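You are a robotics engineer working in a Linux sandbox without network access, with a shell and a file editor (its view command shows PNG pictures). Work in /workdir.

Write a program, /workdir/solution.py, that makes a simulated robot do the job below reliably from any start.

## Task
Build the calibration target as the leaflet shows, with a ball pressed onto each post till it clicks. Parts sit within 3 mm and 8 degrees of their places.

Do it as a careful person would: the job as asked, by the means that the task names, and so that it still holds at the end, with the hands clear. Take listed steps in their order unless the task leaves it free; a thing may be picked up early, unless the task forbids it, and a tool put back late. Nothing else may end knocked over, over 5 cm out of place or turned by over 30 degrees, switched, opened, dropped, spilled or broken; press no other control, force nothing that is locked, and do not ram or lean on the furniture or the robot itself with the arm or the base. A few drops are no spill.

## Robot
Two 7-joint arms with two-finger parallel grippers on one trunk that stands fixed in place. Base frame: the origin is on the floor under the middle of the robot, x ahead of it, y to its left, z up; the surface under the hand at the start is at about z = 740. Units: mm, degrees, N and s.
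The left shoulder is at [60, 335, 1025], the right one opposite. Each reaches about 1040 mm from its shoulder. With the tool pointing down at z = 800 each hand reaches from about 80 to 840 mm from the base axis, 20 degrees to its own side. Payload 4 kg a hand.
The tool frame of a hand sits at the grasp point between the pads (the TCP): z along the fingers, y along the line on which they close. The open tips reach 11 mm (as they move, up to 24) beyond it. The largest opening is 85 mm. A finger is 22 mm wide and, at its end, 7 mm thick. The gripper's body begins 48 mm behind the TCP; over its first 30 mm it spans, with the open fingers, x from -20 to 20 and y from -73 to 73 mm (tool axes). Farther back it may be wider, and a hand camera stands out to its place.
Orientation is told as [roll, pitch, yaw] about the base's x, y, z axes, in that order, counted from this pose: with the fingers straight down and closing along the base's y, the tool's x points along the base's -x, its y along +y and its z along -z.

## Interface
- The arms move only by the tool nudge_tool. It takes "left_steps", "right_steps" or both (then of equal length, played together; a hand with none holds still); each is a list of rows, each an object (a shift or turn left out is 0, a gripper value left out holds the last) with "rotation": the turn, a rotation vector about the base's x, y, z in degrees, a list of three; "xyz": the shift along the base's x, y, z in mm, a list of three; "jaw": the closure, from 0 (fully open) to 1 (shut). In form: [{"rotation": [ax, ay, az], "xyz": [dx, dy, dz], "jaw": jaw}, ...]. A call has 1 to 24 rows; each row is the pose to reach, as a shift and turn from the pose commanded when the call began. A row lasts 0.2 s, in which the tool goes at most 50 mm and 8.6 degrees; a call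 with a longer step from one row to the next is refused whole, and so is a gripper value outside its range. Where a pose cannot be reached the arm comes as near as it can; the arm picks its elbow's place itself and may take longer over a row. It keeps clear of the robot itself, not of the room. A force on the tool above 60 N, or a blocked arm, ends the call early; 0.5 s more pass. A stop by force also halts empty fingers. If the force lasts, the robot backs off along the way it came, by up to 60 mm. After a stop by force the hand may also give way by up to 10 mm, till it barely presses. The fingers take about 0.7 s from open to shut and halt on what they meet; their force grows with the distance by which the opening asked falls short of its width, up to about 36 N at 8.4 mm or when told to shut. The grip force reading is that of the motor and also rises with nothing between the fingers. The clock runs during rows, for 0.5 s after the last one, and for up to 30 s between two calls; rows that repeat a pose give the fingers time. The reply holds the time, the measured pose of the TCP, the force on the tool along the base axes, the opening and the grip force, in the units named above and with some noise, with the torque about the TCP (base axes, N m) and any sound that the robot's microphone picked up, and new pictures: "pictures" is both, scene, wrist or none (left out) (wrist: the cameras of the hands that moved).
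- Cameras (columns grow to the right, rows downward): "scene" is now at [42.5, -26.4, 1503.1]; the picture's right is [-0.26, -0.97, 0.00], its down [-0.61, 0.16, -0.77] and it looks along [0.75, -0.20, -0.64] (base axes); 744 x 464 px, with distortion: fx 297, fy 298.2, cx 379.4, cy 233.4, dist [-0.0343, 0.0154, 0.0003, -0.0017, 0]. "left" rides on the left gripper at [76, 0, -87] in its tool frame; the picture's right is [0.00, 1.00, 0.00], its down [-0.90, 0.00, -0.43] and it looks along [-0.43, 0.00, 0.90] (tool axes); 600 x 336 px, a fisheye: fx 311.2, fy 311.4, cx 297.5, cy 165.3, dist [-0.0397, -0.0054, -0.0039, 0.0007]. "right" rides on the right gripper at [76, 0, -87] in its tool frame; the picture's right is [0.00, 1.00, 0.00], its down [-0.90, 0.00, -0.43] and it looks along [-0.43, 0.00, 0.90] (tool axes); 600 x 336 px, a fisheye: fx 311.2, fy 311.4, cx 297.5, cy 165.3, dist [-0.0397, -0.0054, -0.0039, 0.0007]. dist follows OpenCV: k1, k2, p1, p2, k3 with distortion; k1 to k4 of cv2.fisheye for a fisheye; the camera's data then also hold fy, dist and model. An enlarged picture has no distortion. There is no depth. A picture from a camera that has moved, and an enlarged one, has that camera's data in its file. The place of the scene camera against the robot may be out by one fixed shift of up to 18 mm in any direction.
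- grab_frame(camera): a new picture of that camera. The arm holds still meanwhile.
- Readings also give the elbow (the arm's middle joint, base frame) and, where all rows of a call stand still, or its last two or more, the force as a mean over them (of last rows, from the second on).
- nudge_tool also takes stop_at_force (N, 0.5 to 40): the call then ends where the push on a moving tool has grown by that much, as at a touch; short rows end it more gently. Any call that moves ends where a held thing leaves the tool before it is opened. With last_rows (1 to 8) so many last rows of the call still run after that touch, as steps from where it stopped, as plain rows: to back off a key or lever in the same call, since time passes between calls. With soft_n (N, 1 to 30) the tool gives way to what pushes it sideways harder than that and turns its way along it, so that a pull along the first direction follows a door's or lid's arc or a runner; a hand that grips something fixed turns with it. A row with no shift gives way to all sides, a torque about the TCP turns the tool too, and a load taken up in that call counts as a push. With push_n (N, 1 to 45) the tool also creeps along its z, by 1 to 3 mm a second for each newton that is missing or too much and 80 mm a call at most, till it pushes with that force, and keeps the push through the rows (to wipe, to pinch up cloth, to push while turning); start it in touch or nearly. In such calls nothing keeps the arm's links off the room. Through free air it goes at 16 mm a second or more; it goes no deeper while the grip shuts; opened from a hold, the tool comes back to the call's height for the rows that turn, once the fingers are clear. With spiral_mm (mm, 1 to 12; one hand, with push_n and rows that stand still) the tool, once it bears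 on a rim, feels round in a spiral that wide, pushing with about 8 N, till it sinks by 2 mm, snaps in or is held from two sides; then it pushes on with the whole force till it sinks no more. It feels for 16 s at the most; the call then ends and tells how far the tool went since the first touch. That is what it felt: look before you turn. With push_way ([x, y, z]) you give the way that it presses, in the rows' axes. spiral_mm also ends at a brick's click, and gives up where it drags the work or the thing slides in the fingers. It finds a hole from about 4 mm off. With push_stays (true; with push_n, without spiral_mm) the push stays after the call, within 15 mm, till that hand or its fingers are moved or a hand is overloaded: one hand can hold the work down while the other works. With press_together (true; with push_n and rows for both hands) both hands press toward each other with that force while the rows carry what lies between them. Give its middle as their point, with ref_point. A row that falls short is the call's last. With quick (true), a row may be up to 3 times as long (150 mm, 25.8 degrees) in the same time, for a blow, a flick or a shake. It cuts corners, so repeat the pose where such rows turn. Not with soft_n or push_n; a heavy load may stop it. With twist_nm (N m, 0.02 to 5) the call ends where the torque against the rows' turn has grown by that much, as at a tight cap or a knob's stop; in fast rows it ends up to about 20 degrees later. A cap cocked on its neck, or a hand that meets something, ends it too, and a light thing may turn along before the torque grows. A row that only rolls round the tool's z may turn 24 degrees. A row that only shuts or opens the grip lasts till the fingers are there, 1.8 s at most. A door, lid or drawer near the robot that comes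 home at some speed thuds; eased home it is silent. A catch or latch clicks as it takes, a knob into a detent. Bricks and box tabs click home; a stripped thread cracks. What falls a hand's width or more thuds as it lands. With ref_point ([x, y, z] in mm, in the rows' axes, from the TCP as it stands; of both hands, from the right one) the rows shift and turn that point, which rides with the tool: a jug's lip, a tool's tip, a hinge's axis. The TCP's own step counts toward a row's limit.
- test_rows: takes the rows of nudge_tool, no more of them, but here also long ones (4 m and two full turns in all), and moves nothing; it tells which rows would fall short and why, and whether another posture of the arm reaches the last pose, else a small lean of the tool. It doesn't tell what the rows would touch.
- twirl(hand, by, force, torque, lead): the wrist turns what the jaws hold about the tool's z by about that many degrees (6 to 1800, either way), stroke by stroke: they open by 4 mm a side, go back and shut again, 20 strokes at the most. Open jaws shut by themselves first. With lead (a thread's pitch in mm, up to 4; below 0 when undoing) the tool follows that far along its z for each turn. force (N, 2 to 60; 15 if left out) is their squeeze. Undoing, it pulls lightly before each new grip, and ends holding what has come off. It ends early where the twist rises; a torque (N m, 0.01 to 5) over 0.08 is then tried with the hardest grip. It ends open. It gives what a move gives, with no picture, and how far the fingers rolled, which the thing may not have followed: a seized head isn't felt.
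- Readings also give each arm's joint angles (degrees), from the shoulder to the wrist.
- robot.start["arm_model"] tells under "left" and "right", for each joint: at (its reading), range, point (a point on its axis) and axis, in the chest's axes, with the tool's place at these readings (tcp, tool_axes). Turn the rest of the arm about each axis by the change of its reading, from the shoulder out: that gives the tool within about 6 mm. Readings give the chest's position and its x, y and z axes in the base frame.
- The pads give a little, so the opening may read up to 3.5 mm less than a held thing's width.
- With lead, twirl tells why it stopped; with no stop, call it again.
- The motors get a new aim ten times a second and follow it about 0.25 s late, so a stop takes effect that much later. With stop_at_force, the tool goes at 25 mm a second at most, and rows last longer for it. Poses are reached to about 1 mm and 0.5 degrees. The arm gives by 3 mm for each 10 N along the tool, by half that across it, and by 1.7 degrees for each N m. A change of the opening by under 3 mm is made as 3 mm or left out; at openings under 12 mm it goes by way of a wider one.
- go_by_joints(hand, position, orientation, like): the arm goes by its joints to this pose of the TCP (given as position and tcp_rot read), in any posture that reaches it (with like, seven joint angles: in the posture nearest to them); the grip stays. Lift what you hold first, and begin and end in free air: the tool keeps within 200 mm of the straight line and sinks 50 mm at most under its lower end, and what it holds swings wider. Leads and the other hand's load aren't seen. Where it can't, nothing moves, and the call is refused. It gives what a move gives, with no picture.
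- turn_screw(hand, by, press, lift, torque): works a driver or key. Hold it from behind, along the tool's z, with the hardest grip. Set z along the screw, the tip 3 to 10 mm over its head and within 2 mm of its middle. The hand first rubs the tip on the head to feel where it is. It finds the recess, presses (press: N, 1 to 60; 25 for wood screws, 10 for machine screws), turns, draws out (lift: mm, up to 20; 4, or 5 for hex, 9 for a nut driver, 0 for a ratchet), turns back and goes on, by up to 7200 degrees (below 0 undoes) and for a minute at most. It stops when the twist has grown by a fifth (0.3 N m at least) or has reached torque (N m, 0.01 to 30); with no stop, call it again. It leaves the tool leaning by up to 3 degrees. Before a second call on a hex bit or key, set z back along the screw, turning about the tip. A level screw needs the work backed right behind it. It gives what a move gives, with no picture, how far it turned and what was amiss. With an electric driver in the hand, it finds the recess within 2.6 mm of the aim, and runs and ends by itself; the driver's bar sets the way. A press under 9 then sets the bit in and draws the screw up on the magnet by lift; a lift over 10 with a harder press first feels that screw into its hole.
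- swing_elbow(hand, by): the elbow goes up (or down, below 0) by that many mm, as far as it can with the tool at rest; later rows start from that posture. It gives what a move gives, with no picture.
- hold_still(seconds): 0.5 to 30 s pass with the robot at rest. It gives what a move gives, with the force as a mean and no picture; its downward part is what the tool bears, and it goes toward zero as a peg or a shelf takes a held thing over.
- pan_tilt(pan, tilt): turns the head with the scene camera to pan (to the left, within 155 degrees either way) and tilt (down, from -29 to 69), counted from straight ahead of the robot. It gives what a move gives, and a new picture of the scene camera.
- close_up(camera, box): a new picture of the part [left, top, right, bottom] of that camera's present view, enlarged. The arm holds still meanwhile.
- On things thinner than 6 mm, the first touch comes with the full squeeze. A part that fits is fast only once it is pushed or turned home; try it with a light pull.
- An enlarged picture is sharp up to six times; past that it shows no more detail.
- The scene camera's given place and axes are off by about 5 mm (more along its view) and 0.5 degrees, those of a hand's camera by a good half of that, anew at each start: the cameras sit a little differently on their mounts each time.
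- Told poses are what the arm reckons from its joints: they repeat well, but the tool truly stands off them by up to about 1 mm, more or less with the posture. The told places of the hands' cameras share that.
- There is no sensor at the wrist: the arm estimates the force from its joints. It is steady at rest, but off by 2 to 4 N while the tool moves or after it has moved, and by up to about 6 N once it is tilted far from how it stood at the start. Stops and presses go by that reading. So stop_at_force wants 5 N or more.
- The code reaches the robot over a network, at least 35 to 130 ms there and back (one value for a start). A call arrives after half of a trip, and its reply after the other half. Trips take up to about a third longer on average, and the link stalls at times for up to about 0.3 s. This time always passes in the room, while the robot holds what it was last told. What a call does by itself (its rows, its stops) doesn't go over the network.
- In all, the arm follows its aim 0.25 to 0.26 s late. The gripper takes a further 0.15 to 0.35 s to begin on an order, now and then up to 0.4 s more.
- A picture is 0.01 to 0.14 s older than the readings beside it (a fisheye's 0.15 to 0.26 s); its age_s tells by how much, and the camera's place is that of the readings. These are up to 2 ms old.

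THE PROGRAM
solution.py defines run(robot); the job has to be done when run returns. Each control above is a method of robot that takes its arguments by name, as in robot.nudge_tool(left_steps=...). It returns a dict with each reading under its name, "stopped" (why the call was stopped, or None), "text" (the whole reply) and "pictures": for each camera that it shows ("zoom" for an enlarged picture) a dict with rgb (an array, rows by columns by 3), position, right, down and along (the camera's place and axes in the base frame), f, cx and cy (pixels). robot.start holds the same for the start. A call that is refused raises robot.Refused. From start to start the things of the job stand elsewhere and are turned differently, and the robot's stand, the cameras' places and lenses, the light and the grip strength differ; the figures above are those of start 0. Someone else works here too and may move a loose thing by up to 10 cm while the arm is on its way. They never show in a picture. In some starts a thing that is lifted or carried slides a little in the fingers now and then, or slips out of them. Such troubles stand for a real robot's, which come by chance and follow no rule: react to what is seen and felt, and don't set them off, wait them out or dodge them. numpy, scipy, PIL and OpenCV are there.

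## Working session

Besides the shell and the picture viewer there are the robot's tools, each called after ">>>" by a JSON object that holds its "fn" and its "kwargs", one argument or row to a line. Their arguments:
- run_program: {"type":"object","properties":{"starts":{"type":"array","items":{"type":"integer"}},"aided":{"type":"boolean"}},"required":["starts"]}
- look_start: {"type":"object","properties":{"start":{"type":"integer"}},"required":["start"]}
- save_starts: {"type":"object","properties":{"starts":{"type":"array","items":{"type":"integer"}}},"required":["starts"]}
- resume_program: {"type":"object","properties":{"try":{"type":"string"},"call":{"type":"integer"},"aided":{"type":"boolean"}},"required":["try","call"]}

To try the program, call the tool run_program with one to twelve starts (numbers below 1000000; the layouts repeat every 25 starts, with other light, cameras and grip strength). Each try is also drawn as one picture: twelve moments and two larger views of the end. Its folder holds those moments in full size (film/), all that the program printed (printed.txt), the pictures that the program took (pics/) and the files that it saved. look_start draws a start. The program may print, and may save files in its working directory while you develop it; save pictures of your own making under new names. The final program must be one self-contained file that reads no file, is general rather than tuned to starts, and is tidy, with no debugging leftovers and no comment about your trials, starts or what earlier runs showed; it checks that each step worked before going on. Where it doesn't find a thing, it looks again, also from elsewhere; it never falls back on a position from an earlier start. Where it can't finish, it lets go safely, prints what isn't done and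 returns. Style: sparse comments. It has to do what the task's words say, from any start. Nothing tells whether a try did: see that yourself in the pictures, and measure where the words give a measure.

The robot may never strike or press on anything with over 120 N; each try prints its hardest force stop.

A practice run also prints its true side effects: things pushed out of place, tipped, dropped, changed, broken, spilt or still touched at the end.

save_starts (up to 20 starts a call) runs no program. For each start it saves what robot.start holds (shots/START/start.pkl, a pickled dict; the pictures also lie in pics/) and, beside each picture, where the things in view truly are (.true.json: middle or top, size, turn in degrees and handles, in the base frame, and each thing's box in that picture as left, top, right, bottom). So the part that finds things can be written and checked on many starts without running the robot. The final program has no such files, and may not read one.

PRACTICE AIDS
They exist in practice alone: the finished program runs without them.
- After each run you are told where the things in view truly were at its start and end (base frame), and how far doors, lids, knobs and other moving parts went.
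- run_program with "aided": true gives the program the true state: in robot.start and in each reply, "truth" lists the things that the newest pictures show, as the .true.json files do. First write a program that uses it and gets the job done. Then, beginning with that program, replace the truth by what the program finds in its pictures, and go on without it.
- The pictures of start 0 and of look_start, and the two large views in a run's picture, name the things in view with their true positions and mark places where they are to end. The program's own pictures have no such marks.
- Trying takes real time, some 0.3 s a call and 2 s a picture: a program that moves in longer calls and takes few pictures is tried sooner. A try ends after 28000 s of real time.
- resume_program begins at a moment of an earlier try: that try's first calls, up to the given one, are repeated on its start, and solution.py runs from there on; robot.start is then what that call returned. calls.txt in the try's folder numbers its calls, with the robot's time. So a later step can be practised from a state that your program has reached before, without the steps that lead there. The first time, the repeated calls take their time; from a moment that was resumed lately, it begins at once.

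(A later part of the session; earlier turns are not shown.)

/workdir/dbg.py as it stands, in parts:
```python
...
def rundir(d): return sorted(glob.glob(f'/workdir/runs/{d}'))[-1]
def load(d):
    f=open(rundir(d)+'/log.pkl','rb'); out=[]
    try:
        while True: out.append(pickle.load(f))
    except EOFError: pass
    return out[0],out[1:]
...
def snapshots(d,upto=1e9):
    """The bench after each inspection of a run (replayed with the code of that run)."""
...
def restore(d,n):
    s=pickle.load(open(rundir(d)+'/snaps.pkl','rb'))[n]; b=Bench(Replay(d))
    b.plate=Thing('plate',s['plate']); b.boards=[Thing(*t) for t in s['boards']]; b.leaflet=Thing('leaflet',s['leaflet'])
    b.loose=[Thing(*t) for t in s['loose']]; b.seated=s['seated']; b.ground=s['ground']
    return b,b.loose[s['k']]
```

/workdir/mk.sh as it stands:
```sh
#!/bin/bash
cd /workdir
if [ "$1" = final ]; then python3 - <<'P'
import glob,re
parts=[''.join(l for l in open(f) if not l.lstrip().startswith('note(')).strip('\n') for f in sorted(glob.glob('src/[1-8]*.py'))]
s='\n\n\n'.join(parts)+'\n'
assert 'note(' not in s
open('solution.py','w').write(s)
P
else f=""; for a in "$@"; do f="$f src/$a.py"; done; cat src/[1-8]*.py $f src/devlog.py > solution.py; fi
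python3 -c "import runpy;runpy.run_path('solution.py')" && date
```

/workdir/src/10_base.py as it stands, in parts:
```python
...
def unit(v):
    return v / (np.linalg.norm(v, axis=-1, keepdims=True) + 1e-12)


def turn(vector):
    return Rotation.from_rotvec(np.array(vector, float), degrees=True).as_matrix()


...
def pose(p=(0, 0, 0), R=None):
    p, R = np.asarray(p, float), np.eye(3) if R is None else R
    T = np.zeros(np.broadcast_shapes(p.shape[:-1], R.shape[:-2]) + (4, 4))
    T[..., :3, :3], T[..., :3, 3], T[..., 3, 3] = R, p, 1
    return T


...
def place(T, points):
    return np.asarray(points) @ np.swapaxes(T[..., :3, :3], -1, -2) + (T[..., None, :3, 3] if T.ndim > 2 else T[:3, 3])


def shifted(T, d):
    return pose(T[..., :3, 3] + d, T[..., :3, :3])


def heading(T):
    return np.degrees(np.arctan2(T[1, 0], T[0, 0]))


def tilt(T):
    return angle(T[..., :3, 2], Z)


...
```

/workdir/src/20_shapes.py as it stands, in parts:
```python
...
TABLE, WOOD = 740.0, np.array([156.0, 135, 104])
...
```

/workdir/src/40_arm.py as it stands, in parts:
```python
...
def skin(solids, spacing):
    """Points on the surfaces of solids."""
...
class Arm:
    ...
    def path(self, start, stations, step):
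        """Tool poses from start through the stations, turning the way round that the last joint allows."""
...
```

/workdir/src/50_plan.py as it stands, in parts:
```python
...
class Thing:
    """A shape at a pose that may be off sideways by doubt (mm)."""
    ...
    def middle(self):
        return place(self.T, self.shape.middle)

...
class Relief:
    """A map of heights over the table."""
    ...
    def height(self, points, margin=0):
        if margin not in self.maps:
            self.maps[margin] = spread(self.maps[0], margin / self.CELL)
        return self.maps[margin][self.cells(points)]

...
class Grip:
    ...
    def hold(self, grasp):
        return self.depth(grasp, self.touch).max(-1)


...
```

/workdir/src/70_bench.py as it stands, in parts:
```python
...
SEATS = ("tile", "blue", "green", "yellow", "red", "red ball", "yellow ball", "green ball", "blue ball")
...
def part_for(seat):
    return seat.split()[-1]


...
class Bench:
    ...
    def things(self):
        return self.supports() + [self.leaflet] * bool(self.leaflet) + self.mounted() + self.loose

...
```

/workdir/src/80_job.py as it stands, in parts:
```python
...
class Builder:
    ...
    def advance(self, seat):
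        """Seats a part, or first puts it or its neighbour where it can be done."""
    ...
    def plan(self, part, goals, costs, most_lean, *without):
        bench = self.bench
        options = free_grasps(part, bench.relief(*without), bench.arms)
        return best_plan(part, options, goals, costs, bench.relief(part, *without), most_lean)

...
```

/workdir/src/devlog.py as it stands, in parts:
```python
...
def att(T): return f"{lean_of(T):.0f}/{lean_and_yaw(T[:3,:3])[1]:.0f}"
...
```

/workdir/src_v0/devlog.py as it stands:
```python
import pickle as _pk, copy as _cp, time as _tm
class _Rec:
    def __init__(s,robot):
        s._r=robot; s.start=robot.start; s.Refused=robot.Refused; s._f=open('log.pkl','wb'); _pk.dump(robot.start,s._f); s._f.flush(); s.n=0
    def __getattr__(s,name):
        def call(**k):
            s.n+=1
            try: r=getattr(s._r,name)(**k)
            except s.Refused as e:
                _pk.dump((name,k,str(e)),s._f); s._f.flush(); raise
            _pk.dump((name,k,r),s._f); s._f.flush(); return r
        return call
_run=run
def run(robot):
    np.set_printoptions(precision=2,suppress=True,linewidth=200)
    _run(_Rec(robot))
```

```bash
cd /workdir && for s in 17 3 1 6; do echo == $s; grep "drag\|touch\|inspect\|TROUBLE\|pick" runs/030_start$s/notes.txt | cut -c1-130; done
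```

```text
== 17
43 inspect tile right 0.72 [ 869. -180.  740.] yaw 148.1 tilt 0.5 was [ 870.2 -177.4  739.9] yaw 148.3 tilt 0.3 aim [[1.0, 2.0, -0
43 drag tile right 42/0 [-48. -16.   0.]
50 touch [0.2 0.  2.1] [ 1.5 -2.3  1.4]
51 dragged [-46.1 -14.9   1.9] [ 2.1 -1.7  6.5]
67 inspect tile right 0.8 [ 820.4 -195.   739.2] yaw 148.0 tilt 0.1 was [ 821.5 -193.   739.9] yaw 148.4 tilt 0.4 aim [[1.0, 2.0, 
67 drag tile right 54/120 [-12.   9.   0.]
73 touch [0.8 0.2 1.2] [ 0.4 -3.3  1.9]
74 dragged [-11.4   9.9   1.2] [-0.4 -0.5  6.1]
91 inspect tile right 0.9 [ 808.6 -186.5  739.3] yaw 147.9 tilt 0.2 was [ 809.6 -184.2  739.9] yaw 148.3 tilt 0.4 aim [[1.0, 2.0, 
91 pick tile right 4.0 23/148 23/-90 open 59.0 hold 5.0 goal [638.   99.6 756. ] yaw -89.9 tilt 0.0
== 3
42 inspect tile right 0.81 [762.4 -67.4 739.6] yaw 123.4 tilt 0.1 was [764.4 -68.5 740. ] yaw 123.2 tilt 0.6 aim [[2.0, -1.0, 0.0]
42 drag tile left 42/165 [-11. -10.   0.]
50 touch [ 0.7 -0.9  1. ] [-0.7  0.   0.2]
51 dragged [ -9.2 -11.4   0.7] [-0.1  0.6  8.1]
66 inspect tile right 0.73 [750.3 -77.  740.2] yaw 123.2 tilt 0.1 was [751.9 -77.6 740. ] yaw 123.2 tilt 0.5 aim [[1.0, -1.0, -0.0
66 drag tile left 54/180 [ 1. 15.  0.]
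76 touch [ 0.8 -0.1  1. ] [ 1.9 -0.8  1.2]
77 dragged [ 1.3 12.4  0.9] [ 1.2 -1.6  5.7]
94 inspect tile right 0.77 [750.1 -63.5 740.4] yaw 123.4 tilt 0.2 was [751.8 -63.9 740. ] yaw 123.5 tilt 0.5 aim [[2.0, -0.0, -0.0
94 pick tile right 2.6 15/-147 15/-105 open 59.0 hold 9.5 goal [440. 180. 740.] yaw 165.0 tilt 0.0
110 TROUBLE Trouble('the tile part slipped out of the right hand') 
124 inspect tile right 0.75 [739.3 -52.6 740.4] yaw 124.5 tilt 0.2 was [740.5 -52.9 740.1] yaw 124.6 tilt 0.4 aim [[1.0, -0.0, -0.
124 pick tile right 4.3 15/-145 15/-120 open 59.0 hold 3.7 goal [440. -30. 740.] yaw 150.0 tilt 0.0
161 inspect tile right 0.74 [438.9 -29.3 739.6] yaw 149.8 tilt 0.3 was [439.3 -29.1 739.9] yaw 149.8 tilt 0.6 aim [[0.0, 0.0, 0.0]
161 pick tile left 1.6 0/60 0/-177 open 59.0 hold 6.8 goal [639.6  25.5 756. ] yaw -87.2 tilt 0.0
171 TROUBLE Trouble('the tile part has been moved') 
185 inspect tile right 0.71 [500.7  -9.6 739.7] yaw 149.3 tilt 0.4 was [501.5  -9.9 739.9] yaw 149.5 tilt 0.5 aim [[1.0, -0.0, 0.0
185 pick tile left 1.7 0/59 0/-177 open 59.0 hold 6.8 goal [639.6  25.5 756. ] yaw -87.2 tilt 0.0
== 1
43 inspect tile right 0.89 [ 765.9 -272.6  748.2] yaw 152.6 tilt 0.2 was [ 767.4 -270.2  748.9] yaw 153.2 tilt 0.8 aim [[1.0, 2.0,
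43 drag tile right 42/0 [-75.   8.   0.]
50 touch [0.2 0.1 1.3] [-0.3 -0.4  1.2]
51 dragged [-70.8   7.6   0.9] [ 4.3 -0.8  7.5]
67 inspect tile right 0.95 [ 690.6 -265.   748.3] yaw 152.5 tilt 0.3 was [ 692.1 -262.1  748.8] yaw 153.3 tilt 1.3 aim [[1.0, 3.0,
67 drag tile right 54/0 [-15.   2.   0.]
74 touch [-0.4  0.1  1. ] [ 0.1 -1.3  1. ]
75 dragged [-12.6   1.2   0.8] [ 3.9 -1.9  5.5]
91 inspect tile right 0.91 [ 675.3 -263.1  748.4] yaw 152.6 tilt 0.4 was [ 676.8 -260.6  748.9] yaw 153.1 tilt 1.0 aim [[1.0, 2.0,
91 pick tile right 1.9 0/63 0/-161 open 59.0 hold 6.8 goal [617.   56.8 756. ] yaw -71.5 tilt 0.0
== 6
50 inspect tile right 0.74 [ 663.4 -342.   745.9] yaw -167.7 tilt 14.8 was [ 662.  -340.6  748.3] yaw -167.9 tilt 15.1 aim [[-1.0,
50 drag tile right 42/150 [-93. -48.   0.]
56 touch [ 0.5 -0.4  1.1] [-0.3 -1.2  3.4]
57 dragged [-73.2 -38.5  -4.6] [ 0.9 -1.9  7.6]
75 inspect tile right 0.92 [ 600.  -384.5  739.5] yaw -170.6 tilt 0.3 was [ 601.  -383.8  740.1] yaw -170.7 tilt 0.3 aim [[1.0, 1.
75 drag tile right 54/120 [-74.  -9.   0.]
82 touch [0.1 0.2 2.3] [ 0.8 -1.5  1.2]
83 dragged [-72.2  -9.9   2.2] [ 1.4 -1.6  8.4]
100 inspect tile right 0.76 [ 528.1 -395.9  739.9] yaw -171.0 tilt 0.2 was [ 527.5 -393.7  740.1] yaw -171.1 tilt 0.4 aim [[-0.0, 
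100 pick tile right 1.9 7/99 8/-175 open 59.0 hold 6.1 goal [640.5  51.9 756. ] yaw -85.0 tilt 0.0
```

```bash
cd /workdir && ./mk.sh && cp -r src src_bak_1640
```

```text
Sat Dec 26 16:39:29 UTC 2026
```

>>> {"fn": "run_program", "kwargs": {
  "starts": [200,203,205,207,208,211,212,214,216,218,220,221]
}}

```text
start 200: the program ran to its end; ended at 788 s after 523 calls; force stops 0; side effects: none; picture: runs/031_start200/film.png
truly, at the start (base frame, mm): socket plate middle [624.0, 38.0, 751.0], turned -103.0 degrees; red post middle [623.0, 315.0, 770.0], turned -90.0 degrees; yellow post middle [779.0, -48.0, 769.0], turned 176.0 degrees; green post middle [818.0, 264.0, 777.0], turned 60.0 degrees; blue post middle [718.0, 215.0, 794.0], turned -90.0 degrees; chequered tile middle [679.0, -368.0, 758.0], turned -35.0 degrees; white gauge ball middle [506.0, -106.0, 753.0], turned 27.0 degrees; white gauge ball middle [605.0, -478.0, 753.0], turned -14.0 degrees; white gauge ball middle [541.0, -302.0, 762.0], turned -118.0 degrees; white gauge ball middle [622.0, -115.0, 753.0], turned -110.0 degrees; ball board middle [629.0, -283.0, 747.0], turned -93.0 degrees; post board middle [668.0, 265.0, 748.0], turned -90.0 degrees
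truly, at the end (base frame, mm): socket plate middle [624.0, 38.0, 751.0], turned -103.0 degrees; red post middle [602.0, 106.0, 771.0], turned -103.0 degrees; yellow post middle [575.0, -15.0, 779.0], turned -163.0 degrees; green post middle [676.0, 91.0, 787.0], turned 17.0 degrees; blue post middle [645.0, -31.0, 795.0], turned -118.0 degrees; chequered tile middle [624.0, 38.0, 765.0], turned -103.0 degrees; white gauge ball middle [575.0, -15.0, 813.0], turned 44.0 degrees; white gauge ball middle [645.0, -31.0, 845.0], turned 18.0 degrees; white gauge ball middle [602.0, 106.0, 797.0], turned -101.0 degrees; white gauge ball middle [673.0, 90.0, 829.0], turned -94.0 degrees; green hose plug middle [406.0, 692.0, 756.0], turned 0.0 degrees; red hose plug middle [447.0, 692.0, 756.0], turned 0.0 degrees
The calibration target is built.

start 203: the program ran to its end; ended at 881 s after 590 calls; force stops 0; side effects: none; picture: runs/031_start203/film.png
truly, at the start (base frame, mm): socket plate middle [638.0, 26.0, 751.0], turned -87.0 degrees; red post middle [618.0, 301.0, 770.0], turned -86.0 degrees; yellow post middle [767.0, 288.0, 778.0], turned -91.0 degrees; green post middle [788.0, 98.0, 777.0], turned 112.0 degrees; blue post middle [720.0, 208.0, 794.0], turned -86.0 degrees; chequered tile middle [763.0, -68.0, 749.0], turned 124.0 degrees; white gauge ball middle [500.0, 69.0, 753.0], turned 5.0 degrees; white gauge ball middle [532.0, -86.0, 753.0], turned -54.0 degrees; white gauge ball middle [576.0, -438.0, 753.0], turned 17.0 degrees; white gauge ball middle [689.0, -113.0, 753.0], turned 92.0 degrees; post board middle [666.0, 255.0, 748.0], turned -86.0 degrees; ball board middle [668.0, -265.0, 747.0], turned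 -90.0 degrees
truly, at the end (base frame, mm): socket plate middle [639.0, 26.0, 751.0], turned -87.0 degrees; red post middle [599.0, 86.0, 771.0], turned -87.0 degrees; yellow post middle [606.0, -38.0, 779.0], turned -147.0 degrees; green post middle [668.0, 91.0, 787.0], turned 153.0 degrees; blue post middle [678.0, -34.0, 795.0], turned -104.0 degrees; chequered tile middle [639.0, 25.0, 765.0], turned -87.0 degrees; white gauge ball middle [678.0, -34.0, 845.0], turned -22.0 degrees; white gauge ball middle [599.0, 86.0, 797.0], turned -35.0 degrees; white gauge ball middle [606.0, -38.0, 813.0], turned 52.0 degrees; white gauge ball middle [671.0, 90.0, 829.0], turned 95.0 degrees; green hose plug middle [406.0, 692.0, 756.0], turned 0.0 degrees; red hose plug middle [447.0, 692.0, 756.0], turned 0.0 degrees
Trying again: the tile part slipped out of the left hand.
The calibration target is built.

start 205: the program ran to its end; ended at 1075 s after 704 calls; force stops 0; side effects: none; picture: runs/031_start205/film.png
truly, at the start (base frame, mm): socket plate middle [625.0, 132.0, 751.0], turned -100.0 degrees; red post middle [623.0, 415.0, 770.0], turned -90.0 degrees; yellow post middle [764.0, 316.0, 778.0], turned -42.0 degrees; green post middle [496.0, 397.0, 777.0], turned 95.0 degrees; blue post middle [718.0, 315.0, 794.0], turned -90.0 degrees; chequered tile middle [758.0, -262.0, 758.0], turned -112.0 degrees; white gauge ball middle [691.0, -275.0, 762.0], turned 81.0 degrees; white gauge ball middle [719.0, -101.0, 762.0], turned -27.0 degrees; white gauge ball middle [538.0, -199.0, 753.0], turned 128.0 degrees; white gauge ball middle [724.0, 3.0, 753.0], turned 10.0 degrees; post board middle [668.0, 365.0, 748.0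], turned -90.0 degrees; ball board middle [673.0, -181.0, 747.0], turned -92.0 degrees
truly, at the end (base frame, mm): socket plate middle [625.0, 132.0, 751.0], turned -100.0 degrees; red post middle [601.0, 199.0, 771.0], turned -101.0 degrees; yellow post middle [579.0, 77.0, 779.0], turned -100.0 degrees; green post middle [669.0, 189.0, 787.0], turned 140.0 degrees; blue post middle [649.0, 64.0, 795.0], turned -124.0 degrees; chequered tile middle [625.0, 132.0, 765.0], turned -100.0 degrees; white gauge ball middle [579.0, 77.0, 813.0], turned 116.0 degrees; white gauge ball middle [649.0, 64.0, 845.0], turned -7.0 degrees; white gauge ball middle [601.0, 199.0, 797.0], turned 144.0 degrees; white gauge ball middle [672.0, 187.0, 829.0], turned 13.0 degrees; green hose plug middle [406.0, 792.0, 756.0], turned 0.0 degrees; red hose plug middle [447.0, 792.0, 756.0], turned 0.0 degrees
Trying again: the red part slipped out of the left hand.
Trying again: the red part has been moved.
The calibration target is built.

start 207: the program ran to its end; ended at 753 s after 521 calls; force stops 0; side effects: none; picture: runs/031_start207/film.png
truly, at the start (base frame, mm): socket plate middle [611.0, -93.0, 751.0], turned -72.0 degrees; red post middle [579.0, 210.0, 770.0], turned -84.0 degrees; yellow post middle [651.0, 259.0, 778.0], turned 80.0 degrees; green post middle [460.0, 268.0, 777.0], turned -149.0 degrees; blue post middle [684.0, 121.0, 794.0], turned -84.0 degrees; chequered tile middle [478.0, -224.0, 749.0], turned -138.0 degrees; white gauge ball middle [642.0, -271.0, 762.0], turned 105.0 degrees; white gauge ball middle [790.0, -374.0, 753.0], turned 84.0 degrees; white gauge ball middle [788.0, -210.0, 753.0], turned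 -77.0 degrees; white gauge ball middle [708.0, -404.0, 762.0], turned 122.0 degrees; ball board middle [635.0, -378.0, 747.0], turned -95.0 degrees; post board middle [629.0, 165.0, 748.0], turned -84.0 degrees
truly, at the end (base frame, mm): socket plate middle [611.0, -93.0, 751.0], turned -72.0 degrees; red post middle [558.0, -45.0, 771.0], turned -72.0 degrees; yellow post middle [596.0, -163.0, 779.0], turned 48.0 degrees; green post middle [624.0, -22.0, 787.0], turned 168.0 degrees; blue post middle [664.0, -141.0, 795.0], turned -90.0 degrees; chequered tile middle [612.0, -93.0, 765.0], turned -73.0 degrees; white gauge ball middle [558.0, -45.0, 797.0], turned 123.0 degrees; white gauge ball middle [627.0, -23.0, 829.0], turned 116.0 degrees; white gauge ball middle [664.0, -141.0, 845.0], turned -60.0 degrees; white gauge ball middle [596.0, -163.0, 813.0], turned 156.0 degrees; green hose plug middle [406.0, 592.0, 756.0], turned 0.0 degrees; red hose plug middle [447.0, 592.0, 756.0], turned 0.0 degrees; hose board middle [380.0, 820.0, 744.0], turned -90.0 degrees
The calibration target is built.

start 208: the program ran to its end; ended at 812 s after 550 calls; force stops 0; side effects: none; picture: runs/031_start208/film.png
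truly, at the start (base frame, mm): socket plate middle [626.0, -95.0, 751.0], turned -102.0 degrees; red post middle [615.0, 199.0, 770.0], turned -86.0 degrees; yellow post middle [694.0, 329.0, 769.0], turned -80.0 degrees; green post middle [756.0, 110.0, 786.0], turned -56.0 degrees; blue post middle [717.0, 106.0, 794.0], turned -86.0 degrees; chequered tile middle [609.0, -518.0, 749.0], turned -106.0 degrees; white gauge ball middle [543.0, -303.0, 762.0], turned -47.0 degrees; white gauge ball middle [775.0, -186.0, 753.0], turned -109.0 degrees; white gauge ball middle [716.0, -467.0, 762.0], turned 171.0 degrees; white gauge ball middle [757.0, -53.0, 753.0], turned 123.0 degrees; post board middle [663.0, 152.0, 748.0], turned -86.0 degrees; ball board middle [634.0, -357.0, 747.0], turned -94.0 degrees
truly, at the end (base frame, mm): socket plate middle [626.0, -95.0, 751.0], turned -102.0 degrees; red post middle [604.0, -27.0, 771.0], turned -102.0 degrees; yellow post middle [578.0, -149.0, 779.0], turned -102.0 degrees; green post middle [674.0, -46.0, 787.0], turned -102.0 degrees; blue post middle [648.0, -164.0, 795.0], turned -104.0 degrees; chequered tile middle [626.0, -95.0, 765.0], turned -102.0 degrees; white gauge ball middle [604.0, -27.0, 797.0], turned -28.0 degrees; white gauge ball middle [674.0, -42.0, 829.0], turned -90.0 degrees; white gauge ball middle [578.0, -149.0, 813.0], turned -156.0 degrees; white gauge ball middle [648.0, -164.0, 845.0], turned 127.0 degrees; green hose plug middle [406.0, 592.0, 756.0], turned 0.0 degrees; red hose plug middle [447.0, 592.0, 756.0], turned 0.0 degrees; hose board middle [380.0, 820.0, 744.0], turned -90.0 degrees
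Trying again: the ball part is not where it seemed.
The calibration target is built.

start 211: the program ran to its end; ended at 779 s after 524 calls; force stops 0; side effects: none; picture: runs/031_start211/film.png
truly, at the start (base frame, mm): socket plate middle [675.0, 68.0, 751.0], turned -84.0 degrees; red post middle [606.0, 369.0, 770.0], turned -90.0 degrees; yellow post middle [517.0, 49.0, 769.0], turned 29.0 degrees; green post middle [775.0, 168.0, 777.0], turned 65.0 degrees; blue post middle [701.0, 269.0, 794.0], turned -90.0 degrees; chequered tile middle [627.0, -335.0, 756.0], turned 162.0 degrees; white gauge ball middle [763.0, -243.0, 762.0], turned -112.0 degrees; white gauge ball middle [719.0, -309.0, 762.0], turned -95.0 degrees; white gauge ball middle [622.0, -154.0, 762.0], turned -104.0 degrees; white gauge ball middle [785.0, -157.0, 762.0], turned 171.0 degrees; ball board middle [682.0, -224.0, 747.0], turned -99.0 degrees; post board middle [651.0, 319.0, 748.0], turned -90.0 degrees
truly, at the end (base frame, mm): socket plate middle [675.0, 68.0, 751.0], turned -84.0 degrees; red post middle [633.0, 126.0, 771.0], turned -84.0 degrees; yellow post middle [646.0, 2.0, 779.0], turned 36.0 degrees; green post middle [707.0, 136.0, 787.0], turned 37.0 degrees; blue post middle [718.0, 10.0, 795.0], turned -101.0 degrees; chequered tile middle [675.0, 68.0, 765.0], turned -84.0 degrees; white gauge ball middle [705.0, 134.0, 829.0], turned -90.0 degrees; white gauge ball middle [633.0, 126.0, 797.0], turned -91.0 degrees; white gauge ball middle [646.0, 2.0, 813.0], turned -97.0 degrees; white gauge ball middle [718.0, 10.0, 845.0], turned 177.0 degrees; green hose plug middle [406.0, 742.0, 756.0], turned 0.0 degrees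; red hose plug middle [447.0, 742.0, 756.0], turned 0.0 degrees
The calibration target is built.

start 212: the program ran to its end; ended at 1107 s after 667 calls; force stops 0; side effects: none; picture: runs/031_start212/film.png
truly, at the start (base frame, mm): socket plate middle [708.0, 69.0, 751.0], turned -108.0 degrees; red post middle [671.0, 354.0, 770.0], turned -86.0 degrees; yellow post middle [812.0, 293.0, 778.0], turned -76.0 degrees; green post middle [637.0, 446.0, 777.0], turned 97.0 degrees; blue post middle [773.0, 260.0, 794.0], turned -86.0 degrees; chequered tile middle [775.0, -350.0, 758.0], turned -106.0 degrees; white gauge ball middle [584.0, -279.0, 762.0], turned 129.0 degrees; white gauge ball middle [638.0, -317.0, 762.0], turned 66.0 degrees; white gauge ball middle [568.0, -147.0, 753.0], turned -5.0 degrees; white gauge ball middle [724.0, -161.0, 762.0], turned 133.0 degrees; ball board middle [703.0, -250.0, 747.0], turned -111.0 degrees; post board middle [720.0, 307.0, 748.0], turned -86.0 degrees
truly, at the end (base frame, mm): socket plate middle [708.0, 69.0, 751.0], turned -108.0 degrees; red post middle [693.0, 139.0, 771.0], turned -108.0 degrees; yellow post middle [654.0, 21.0, 779.0], turned -108.0 degrees; green post middle [759.0, 119.0, 787.0], turned 132.0 degrees; blue post middle [722.0, -2.0, 795.0], turned -109.0 degrees; chequered tile middle [708.0, 69.0, 765.0], turned -108.0 degrees; white gauge ball middle [654.0, 21.0, 813.0], turned 142.0 degrees; white gauge ball middle [693.0, 139.0, 797.0], turned 80.0 degrees; white gauge ball middle [722.0, -2.0, 845.0], turned -77.0 degrees; white gauge ball middle [761.0, 116.0, 829.0], turned 145.0 degrees; green hose plug middle [456.0, 742.0, 756.0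], turned 0.0 degrees; red hose plug middle [497.0, 742.0, 756.0], turned 0.0 degrees
Trying again: the ball part has been moved.
The calibration target is built.

start 214: the program ran to its end; ended at 756 s after 521 calls; force stops 0; side effects: none; picture: runs/031_start214/film.png
truly, at the start (base frame, mm): socket plate middle [611.0, -13.0, 751.0], turned -99.0 degrees; red post middle [592.0, 277.0, 770.0], turned -90.0 degrees; yellow post middle [709.0, 142.0, 778.0], turned 172.0 degrees; green post middle [792.0, 161.0, 777.0], turned -22.0 degrees; blue post middle [687.0, 177.0, 794.0], turned -90.0 degrees; chequered tile middle [697.0, -375.0, 758.0], turned -97.0 degrees; white gauge ball middle [645.0, -189.0, 762.0], turned -87.0 degrees; white gauge ball middle [460.0, -94.0, 753.0], turned -9.0 degrees; white gauge ball middle [769.0, 67.0, 753.0], turned -153.0 degrees; white gauge ball middle [767.0, -248.0, 762.0], turned 143.0 degrees; ball board middle [675.0, -287.0, 747.0], turned -93.0 degrees; post board middle [637.0, 227.0, 748.0], turned -90.0 degrees
truly, at the end (base frame, mm): socket plate middle [611.0, -13.0, 751.0], turned -99.0 degrees; red post middle [585.0, 54.0, 771.0], turned -99.0 degrees; yellow post middle [566.0, -69.0, 779.0], turned 141.0 degrees; green post middle [659.0, 44.0, 787.0], turned 21.0 degrees; blue post middle [637.0, -80.0, 795.0], turned -108.0 degrees; chequered tile middle [611.0, -13.0, 765.0], turned -99.0 degrees; white gauge ball middle [585.0, 54.0, 797.0], turned -66.0 degrees; white gauge ball middle [566.0, -69.0, 813.0], turned -17.0 degrees; white gauge ball middle [637.0, -80.0, 845.0], turned -177.0 degrees; white gauge ball middle [656.0, 43.0, 829.0], turned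 165.0 degrees; green hose plug middle [406.0, 692.0, 756.0], turned 0.0 degrees; red hose plug middle [447.0, 692.0, 756.0], turned 0.0 degrees
The calibration target is built.

start 216: the program ran to its end; ended at 772 s after 538 calls; force stops 0; side effects: none; picture: runs/031_start216/film.png
truly, at the start (base frame, mm): socket plate middle [561.0, 37.0, 751.0], turned -94.0 degrees; red post middle [577.0, 369.0, 770.0], turned -88.0 degrees; yellow post middle [545.0, 210.0, 778.0], turned -165.0 degrees; green post middle [722.0, 180.0, 777.0], turned -44.0 degrees; blue post middle [675.0, 272.0, 794.0], turned -88.0 degrees; chequered tile middle [710.0, -301.0, 755.0], turned -161.0 degrees; white gauge ball middle [506.0, -337.0, 762.0], turned -150.0 degrees; white gauge ball middle [628.0, -90.0, 753.0], turned 171.0 degrees; white gauge ball middle [609.0, -320.0, 762.0], turned 120.0 degrees; white gauge ball middle [738.0, -27.0, 753.0], turned 97.0 degrees; ball board middle [594.0, -244.0, 747.0], turned -97.0 degrees; post board middle [624.0, 321.0, 748.0], turned -88.0 degrees
truly, at the end (base frame, mm): socket plate middle [562.0, 37.0, 751.0], turned -94.0 degrees; red post middle [530.0, 101.0, 771.0], turned -94.0 degrees; yellow post middle [522.0, -23.0, 779.0], turned -154.0 degrees; green post middle [601.0, 93.0, 787.0], turned -94.0 degrees; blue post middle [594.0, -28.0, 795.0], turned -112.0 degrees; chequered tile middle [562.0, 37.0, 765.0], turned -94.0 degrees; white gauge ball middle [522.0, -23.0, 813.0], turned -124.0 degrees; white gauge ball middle [602.0, 96.0, 829.0], turned -178.0 degrees; white gauge ball middle [530.0, 101.0, 797.0], turned 147.0 degrees; white gauge ball middle [594.0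, -28.0, 845.0], turned 109.0 degrees; green hose plug middle [356.0, 742.0, 756.0], turned 0.0 degrees; red hose plug middle [397.0, 742.0, 756.0], turned 0.0 degrees
Trying again: the blue part has been moved.
The calibration target is built.

start 218: the program ran to its end; ended at 870 s after 561 calls; force stops 0; side effects: none; picture: runs/031_start218/film.png
truly, at the start (base frame, mm): socket plate middle [674.0, 77.0, 751.0], turned -88.0 degrees; red post middle [623.0, 365.0, 770.0], turned -90.0 degrees; yellow post middle [499.0, 294.0, 769.0], turned -157.0 degrees; green post middle [513.0, 79.0, 777.0], turned -16.0 degrees; blue post middle [718.0, 265.0, 794.0], turned -90.0 degrees; chequered tile middle [702.0, -334.0, 758.0], turned 122.0 degrees; white gauge ball middle [751.0, -278.0, 762.0], turned 30.0 degrees; white gauge ball middle [568.0, -217.0, 762.0], turned -92.0 degrees; white gauge ball middle [780.0, -3.0, 753.0], turned 64.0 degrees; white gauge ball middle [673.0, -125.0, 762.0], turned -83.0 degrees; ball board middle [668.0, -230.0, 747.0], turned -73.0 degrees; post board middle [668.0, 315.0, 748.0], turned -90.0 degrees
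truly, at the end (base frame, mm): socket plate middle [674.0, 77.0, 751.0], turned -88.0 degrees; red post middle [636.0, 137.0, 771.0], turned -88.0 degrees; yellow post middle [640.0, 14.0, 779.0], turned -148.0 degrees; green post middle [711.0, 142.0, 787.0], turned 32.0 degrees; blue post middle [711.0, 16.0, 795.0], turned -110.0 degrees; chequered tile middle [674.0, 77.0, 765.0], turned -88.0 degrees; white gauge ball middle [708.0, 140.0, 829.0], turned 59.0 degrees; white gauge ball middle [640.0, 14.0, 813.0], turned -90.0 degrees; white gauge ball middle [711.0, 16.0, 845.0], turned 66.0 degrees; white gauge ball middle [636.0, 137.0, 797.0], turned -82.0 degrees; green hose plug middle [406.0, 742.0, 756.0], turned 0.0 degrees; red hose plug middle [447.0, 742.0, 756.0], turned 0.0 degrees
Trying again: the ball part has been moved.
The calibration target is built.

start 220: the program ran to its end; ended at 1136 s after 743 calls; force stops 0; side effects: none; picture: runs/031_start220/film.png
truly, at the start (base frame, mm): socket plate middle [588.0, -50.0, 751.0], turned -90.0 degrees; red post middle [582.0, 292.0, 770.0], turned -89.0 degrees; yellow post middle [678.0, 241.0, 778.0], turned 29.0 degrees; green post middle [479.0, 63.0, 777.0], turned -5.0 degrees; blue post middle [678.0, 192.0, 794.0], turned -89.0 degrees; chequered tile middle [539.0, -358.0, 758.0], turned -139.0 degrees; white gauge ball middle [699.0, 10.0, 753.0], turned 111.0 degrees; white gauge ball middle [462.0, 1.0, 753.0], turned 149.0 degrees; white gauge ball middle [725.0, -125.0, 753.0], turned 71.0 degrees; white gauge ball middle [583.0, -505.0, 753.0], turned 99.0 degrees; post board middle [627.0, 242.0, 748.0], turned -89.0 degrees; ball board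 middle [587.0, -291.0, 747.0], turned -86.0 degrees; calibration leaflet middle [862.0, -32.0, 873.0], turned -90.0 degrees; red hose plug middle [397.0, 642.0, 756.0], turned 0.0 degrees
truly, at the end (base frame, mm): socket plate middle [588.0, -50.0, 751.0], turned -90.0 degrees; red post middle [552.0, 12.0, 771.0], turned -90.0 degrees; yellow post middle [552.0, -112.0, 779.0], turned -30.0 degrees; green post middle [627.0, 14.0, 787.0], turned 30.0 degrees; blue post middle [624.0, -112.0, 795.0], turned -105.0 degrees; chequered tile middle [588.0, -50.0, 765.0], turned -90.0 degrees; white gauge ball middle [624.0, 12.0, 829.0], turned 109.0 degrees; white gauge ball middle [552.0, 12.0, 797.0], turned 134.0 degrees; white gauge ball middle [552.0, -112.0, 813.0], turned 86.0 degrees; white gauge ball middle [624.0, -112.0, 845.0], turned -154.0 degrees; green hose plug middle [356.0, 642.0, 756.0], turned 0.0 degrees; red hose plug middle [397.0, 642.0, 756.0], turned 0.0 degrees; hose board middle [330.0, 870.0, 744.0], turned -90.0 degrees
Trying again: the ball part slipped out of the right hand.
Trying again: the ball part has been moved.
Trying again: the ball part is not where it seemed.
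The calibration target is built.

start 221: the program ran to its end; ended at 897 s after 579 calls; force stops 0; side effects: none; picture: runs/031_start221/film.png
truly, at the start (base frame, mm): socket plate middle [614.0, -73.0, 751.0], turned -71.0 degrees; red post middle [573.0, 215.0, 770.0], turned -90.0 degrees; yellow post middle [739.0, -1.0, 769.0], turned 140.0 degrees; green post middle [689.0, 323.0, 777.0], turned 18.0 degrees; blue post middle [668.0, 115.0, 794.0], turned -90.0 degrees; chequered tile middle [741.0, -412.0, 749.0], turned 62.0 degrees; white gauge ball middle [689.0, -328.0, 762.0], turned 164.0 degrees; white gauge ball middle [444.0, -180.0, 753.0], turned 128.0 degrees; white gauge ball middle [453.0, -320.0, 753.0], turned 129.0 degrees; white gauge ball middle [509.0, -438.0, 762.0], turned 57.0 degrees; ball board middle [580.0, -381.0, 747.0], turned -96.0 degrees; post board middle [618.0, 165.0, 748.0], turned -90.0 degrees
truly, at the end (base frame, mm): socket plate middle [614.0, -73.0, 751.0], turned -71.0 degrees; red post middle [559.0, -26.0, 771.0], turned -71.0 degrees; yellow post middle [600.0, -143.0, 779.0], turned 109.0 degrees; green post middle [630.0, 1.0, 787.0], turned 49.0 degrees; blue post middle [668.0, -119.0, 795.0], turned -92.0 degrees; chequered tile middle [614.0, -73.0, 765.0], turned -71.0 degrees; white gauge ball middle [559.0, -26.0, 797.0], turned -160.0 degrees; white gauge ball middle [627.0, -2.0, 829.0], turned 147.0 degrees; white gauge ball middle [668.0, -119.0, 845.0], turned 26.0 degrees; white gauge ball middle [600.0, -143.0, 813.0], turned 77.0 degrees; green hose plug middle [356.0, 592.0, 756.0], turned 0.0 degrees; red hose plug middle [397.0, 592.0, 756.0],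 turned 0.0 degrees; hose board middle [330.0, 820.0, 744.0], turned -90.0 degrees; air test panel middle [513.0, 820.0, 761.0], turned -90.0 degrees
The calibration target is built.
```

```bash
cd /workdir && cat > t28.py <<'E'
# moved parts: real advance() logic with stubbed actions
exec(open('dbg.py').read())
note=lambda *a:None
class Done(Exception): pass
class Stub(Builder):
    def pick(s,part,plan): s.p=part; s.log.append(f'pick {part.name} {plan.arm.name[0]}{plan.cost:.0f} h{plan.grip.hold(plan.grasp):.0f}')
    def insert(s,*a): raise Done()
    def set_down(s,arm,goal):
        s.p.T=goal; s.p.doubt=0
        if s.p.name=='ball' and tilt(goal)<25: s.p.T=pose(goal[:3,3]*[1,1,0]+Z*752)
    def drag(s,part,a,S_,sh):
        rolls=part.name=='ball' or (part.name=='blue' and abs(unit(sh)@part.T[:3,2])<.5)
        part.T=shifted(part.T,sh/(1+rolls)); s.log.append(f'drag {att(S_)} {sh[:2].round()}')
count=int(sys.argv[1]); rng=np.random.default_rng(int(sys.argv[2])); hist=collections.Counter()
for d in sys.argv[3:]:
    S=pickle.load(open(rundir(d)+'/snaps.pkl','rb')) if os.path.exists(rundir(d)+'/snaps.pkl') else snapshots(d)
    firsts={}
    for n,s in S.items(): firsts.setdefault(len(s['seated']),n)
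    for k,n in firsts.items():
        for _ in range(count):
            b,part=restore(d,n); B=Stub(b); B.log=[]; seat=SEATS[k]
            if part.name!=part_for(seat): continue
            b.inspect=lambda p:setattr(p,'doubt',0.0); b.search=lambda name:[part]
            R=Relief([Thing(t.name,t.T) for t in b.things() if t is not part],b.ground); T=None
            for _ in range(60):
                a=rng.uniform(0,6.283); T=shifted(part.T,rng.uniform(40,100)*np.array([np.cos(a),np.sin(a),0]))
                if tilt(T)<35: T=pose(T[:3,3],turn(Z*heading(T)))
                h=R.height(place(T,skin(part.shape.cover,4.0)),0)
                if h.max()==h.min() and h.max()<TABLE+23: T=shifted(T,Z*(h.max()-place(T,part.shape.body)[:,2].min())); break
                T=None
            if T is None: continue
            part.T=T; first=(part.middle.round().tolist(),round(tilt(T)),round(heading(T))); ok=False
            for step in range(10):
                try: B.advance(seat)
                except Done: ok=True; break
                except Trouble as e:
                    B.log.append('TROUBLE '+str(e))
                    if sum('TROUBLE' in l for l in B.log)>1: break
            hist[len(B.log) if ok else 'fail']+=1
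            if not ok or len(B.log)>3: print(d,n,seat,first,' | '.join(B.log),flush=True)
print(hist)
E
(timeout 3000 python3 t28.py 4 1 031_start200 031_start203 031_start205 031_start207 031_start208 031_start211 029_start117 > o1.txt 2>&1 & timeout 3000 python3 t28.py 4 2 031_start212 031_start214 031_start216 031_start218 031_start220 031_start221 029_start123 > o2.txt 2>&1; wait); cut -c1-260 o1.txt o2.txt
```

```text
Still running in the background as job /tmp/bash_jobs.1000/30c62847f9f1 (pid 9443).
```

```bash
cat /tmp/bash_jobs.1000/30c62847f9f1/stdout /tmp/bash_jobs.1000/30c62847f9f1/stderr
```

```text
Counter({1: 247, 2: 5})
031_start220 437 yellow ball ([642.0, -200.0, 763.0], 172, -172) pick ball r19 h7 | pick ball l14 h9 | pick ball r9 h7 | pick ball l0 h10
Counter({1: 232, 3: 10, 2: 9, 4: 1})
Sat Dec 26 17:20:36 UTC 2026
```

```bash
cd /workdir && ./mk.sh e6
```

```text
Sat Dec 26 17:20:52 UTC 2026
```

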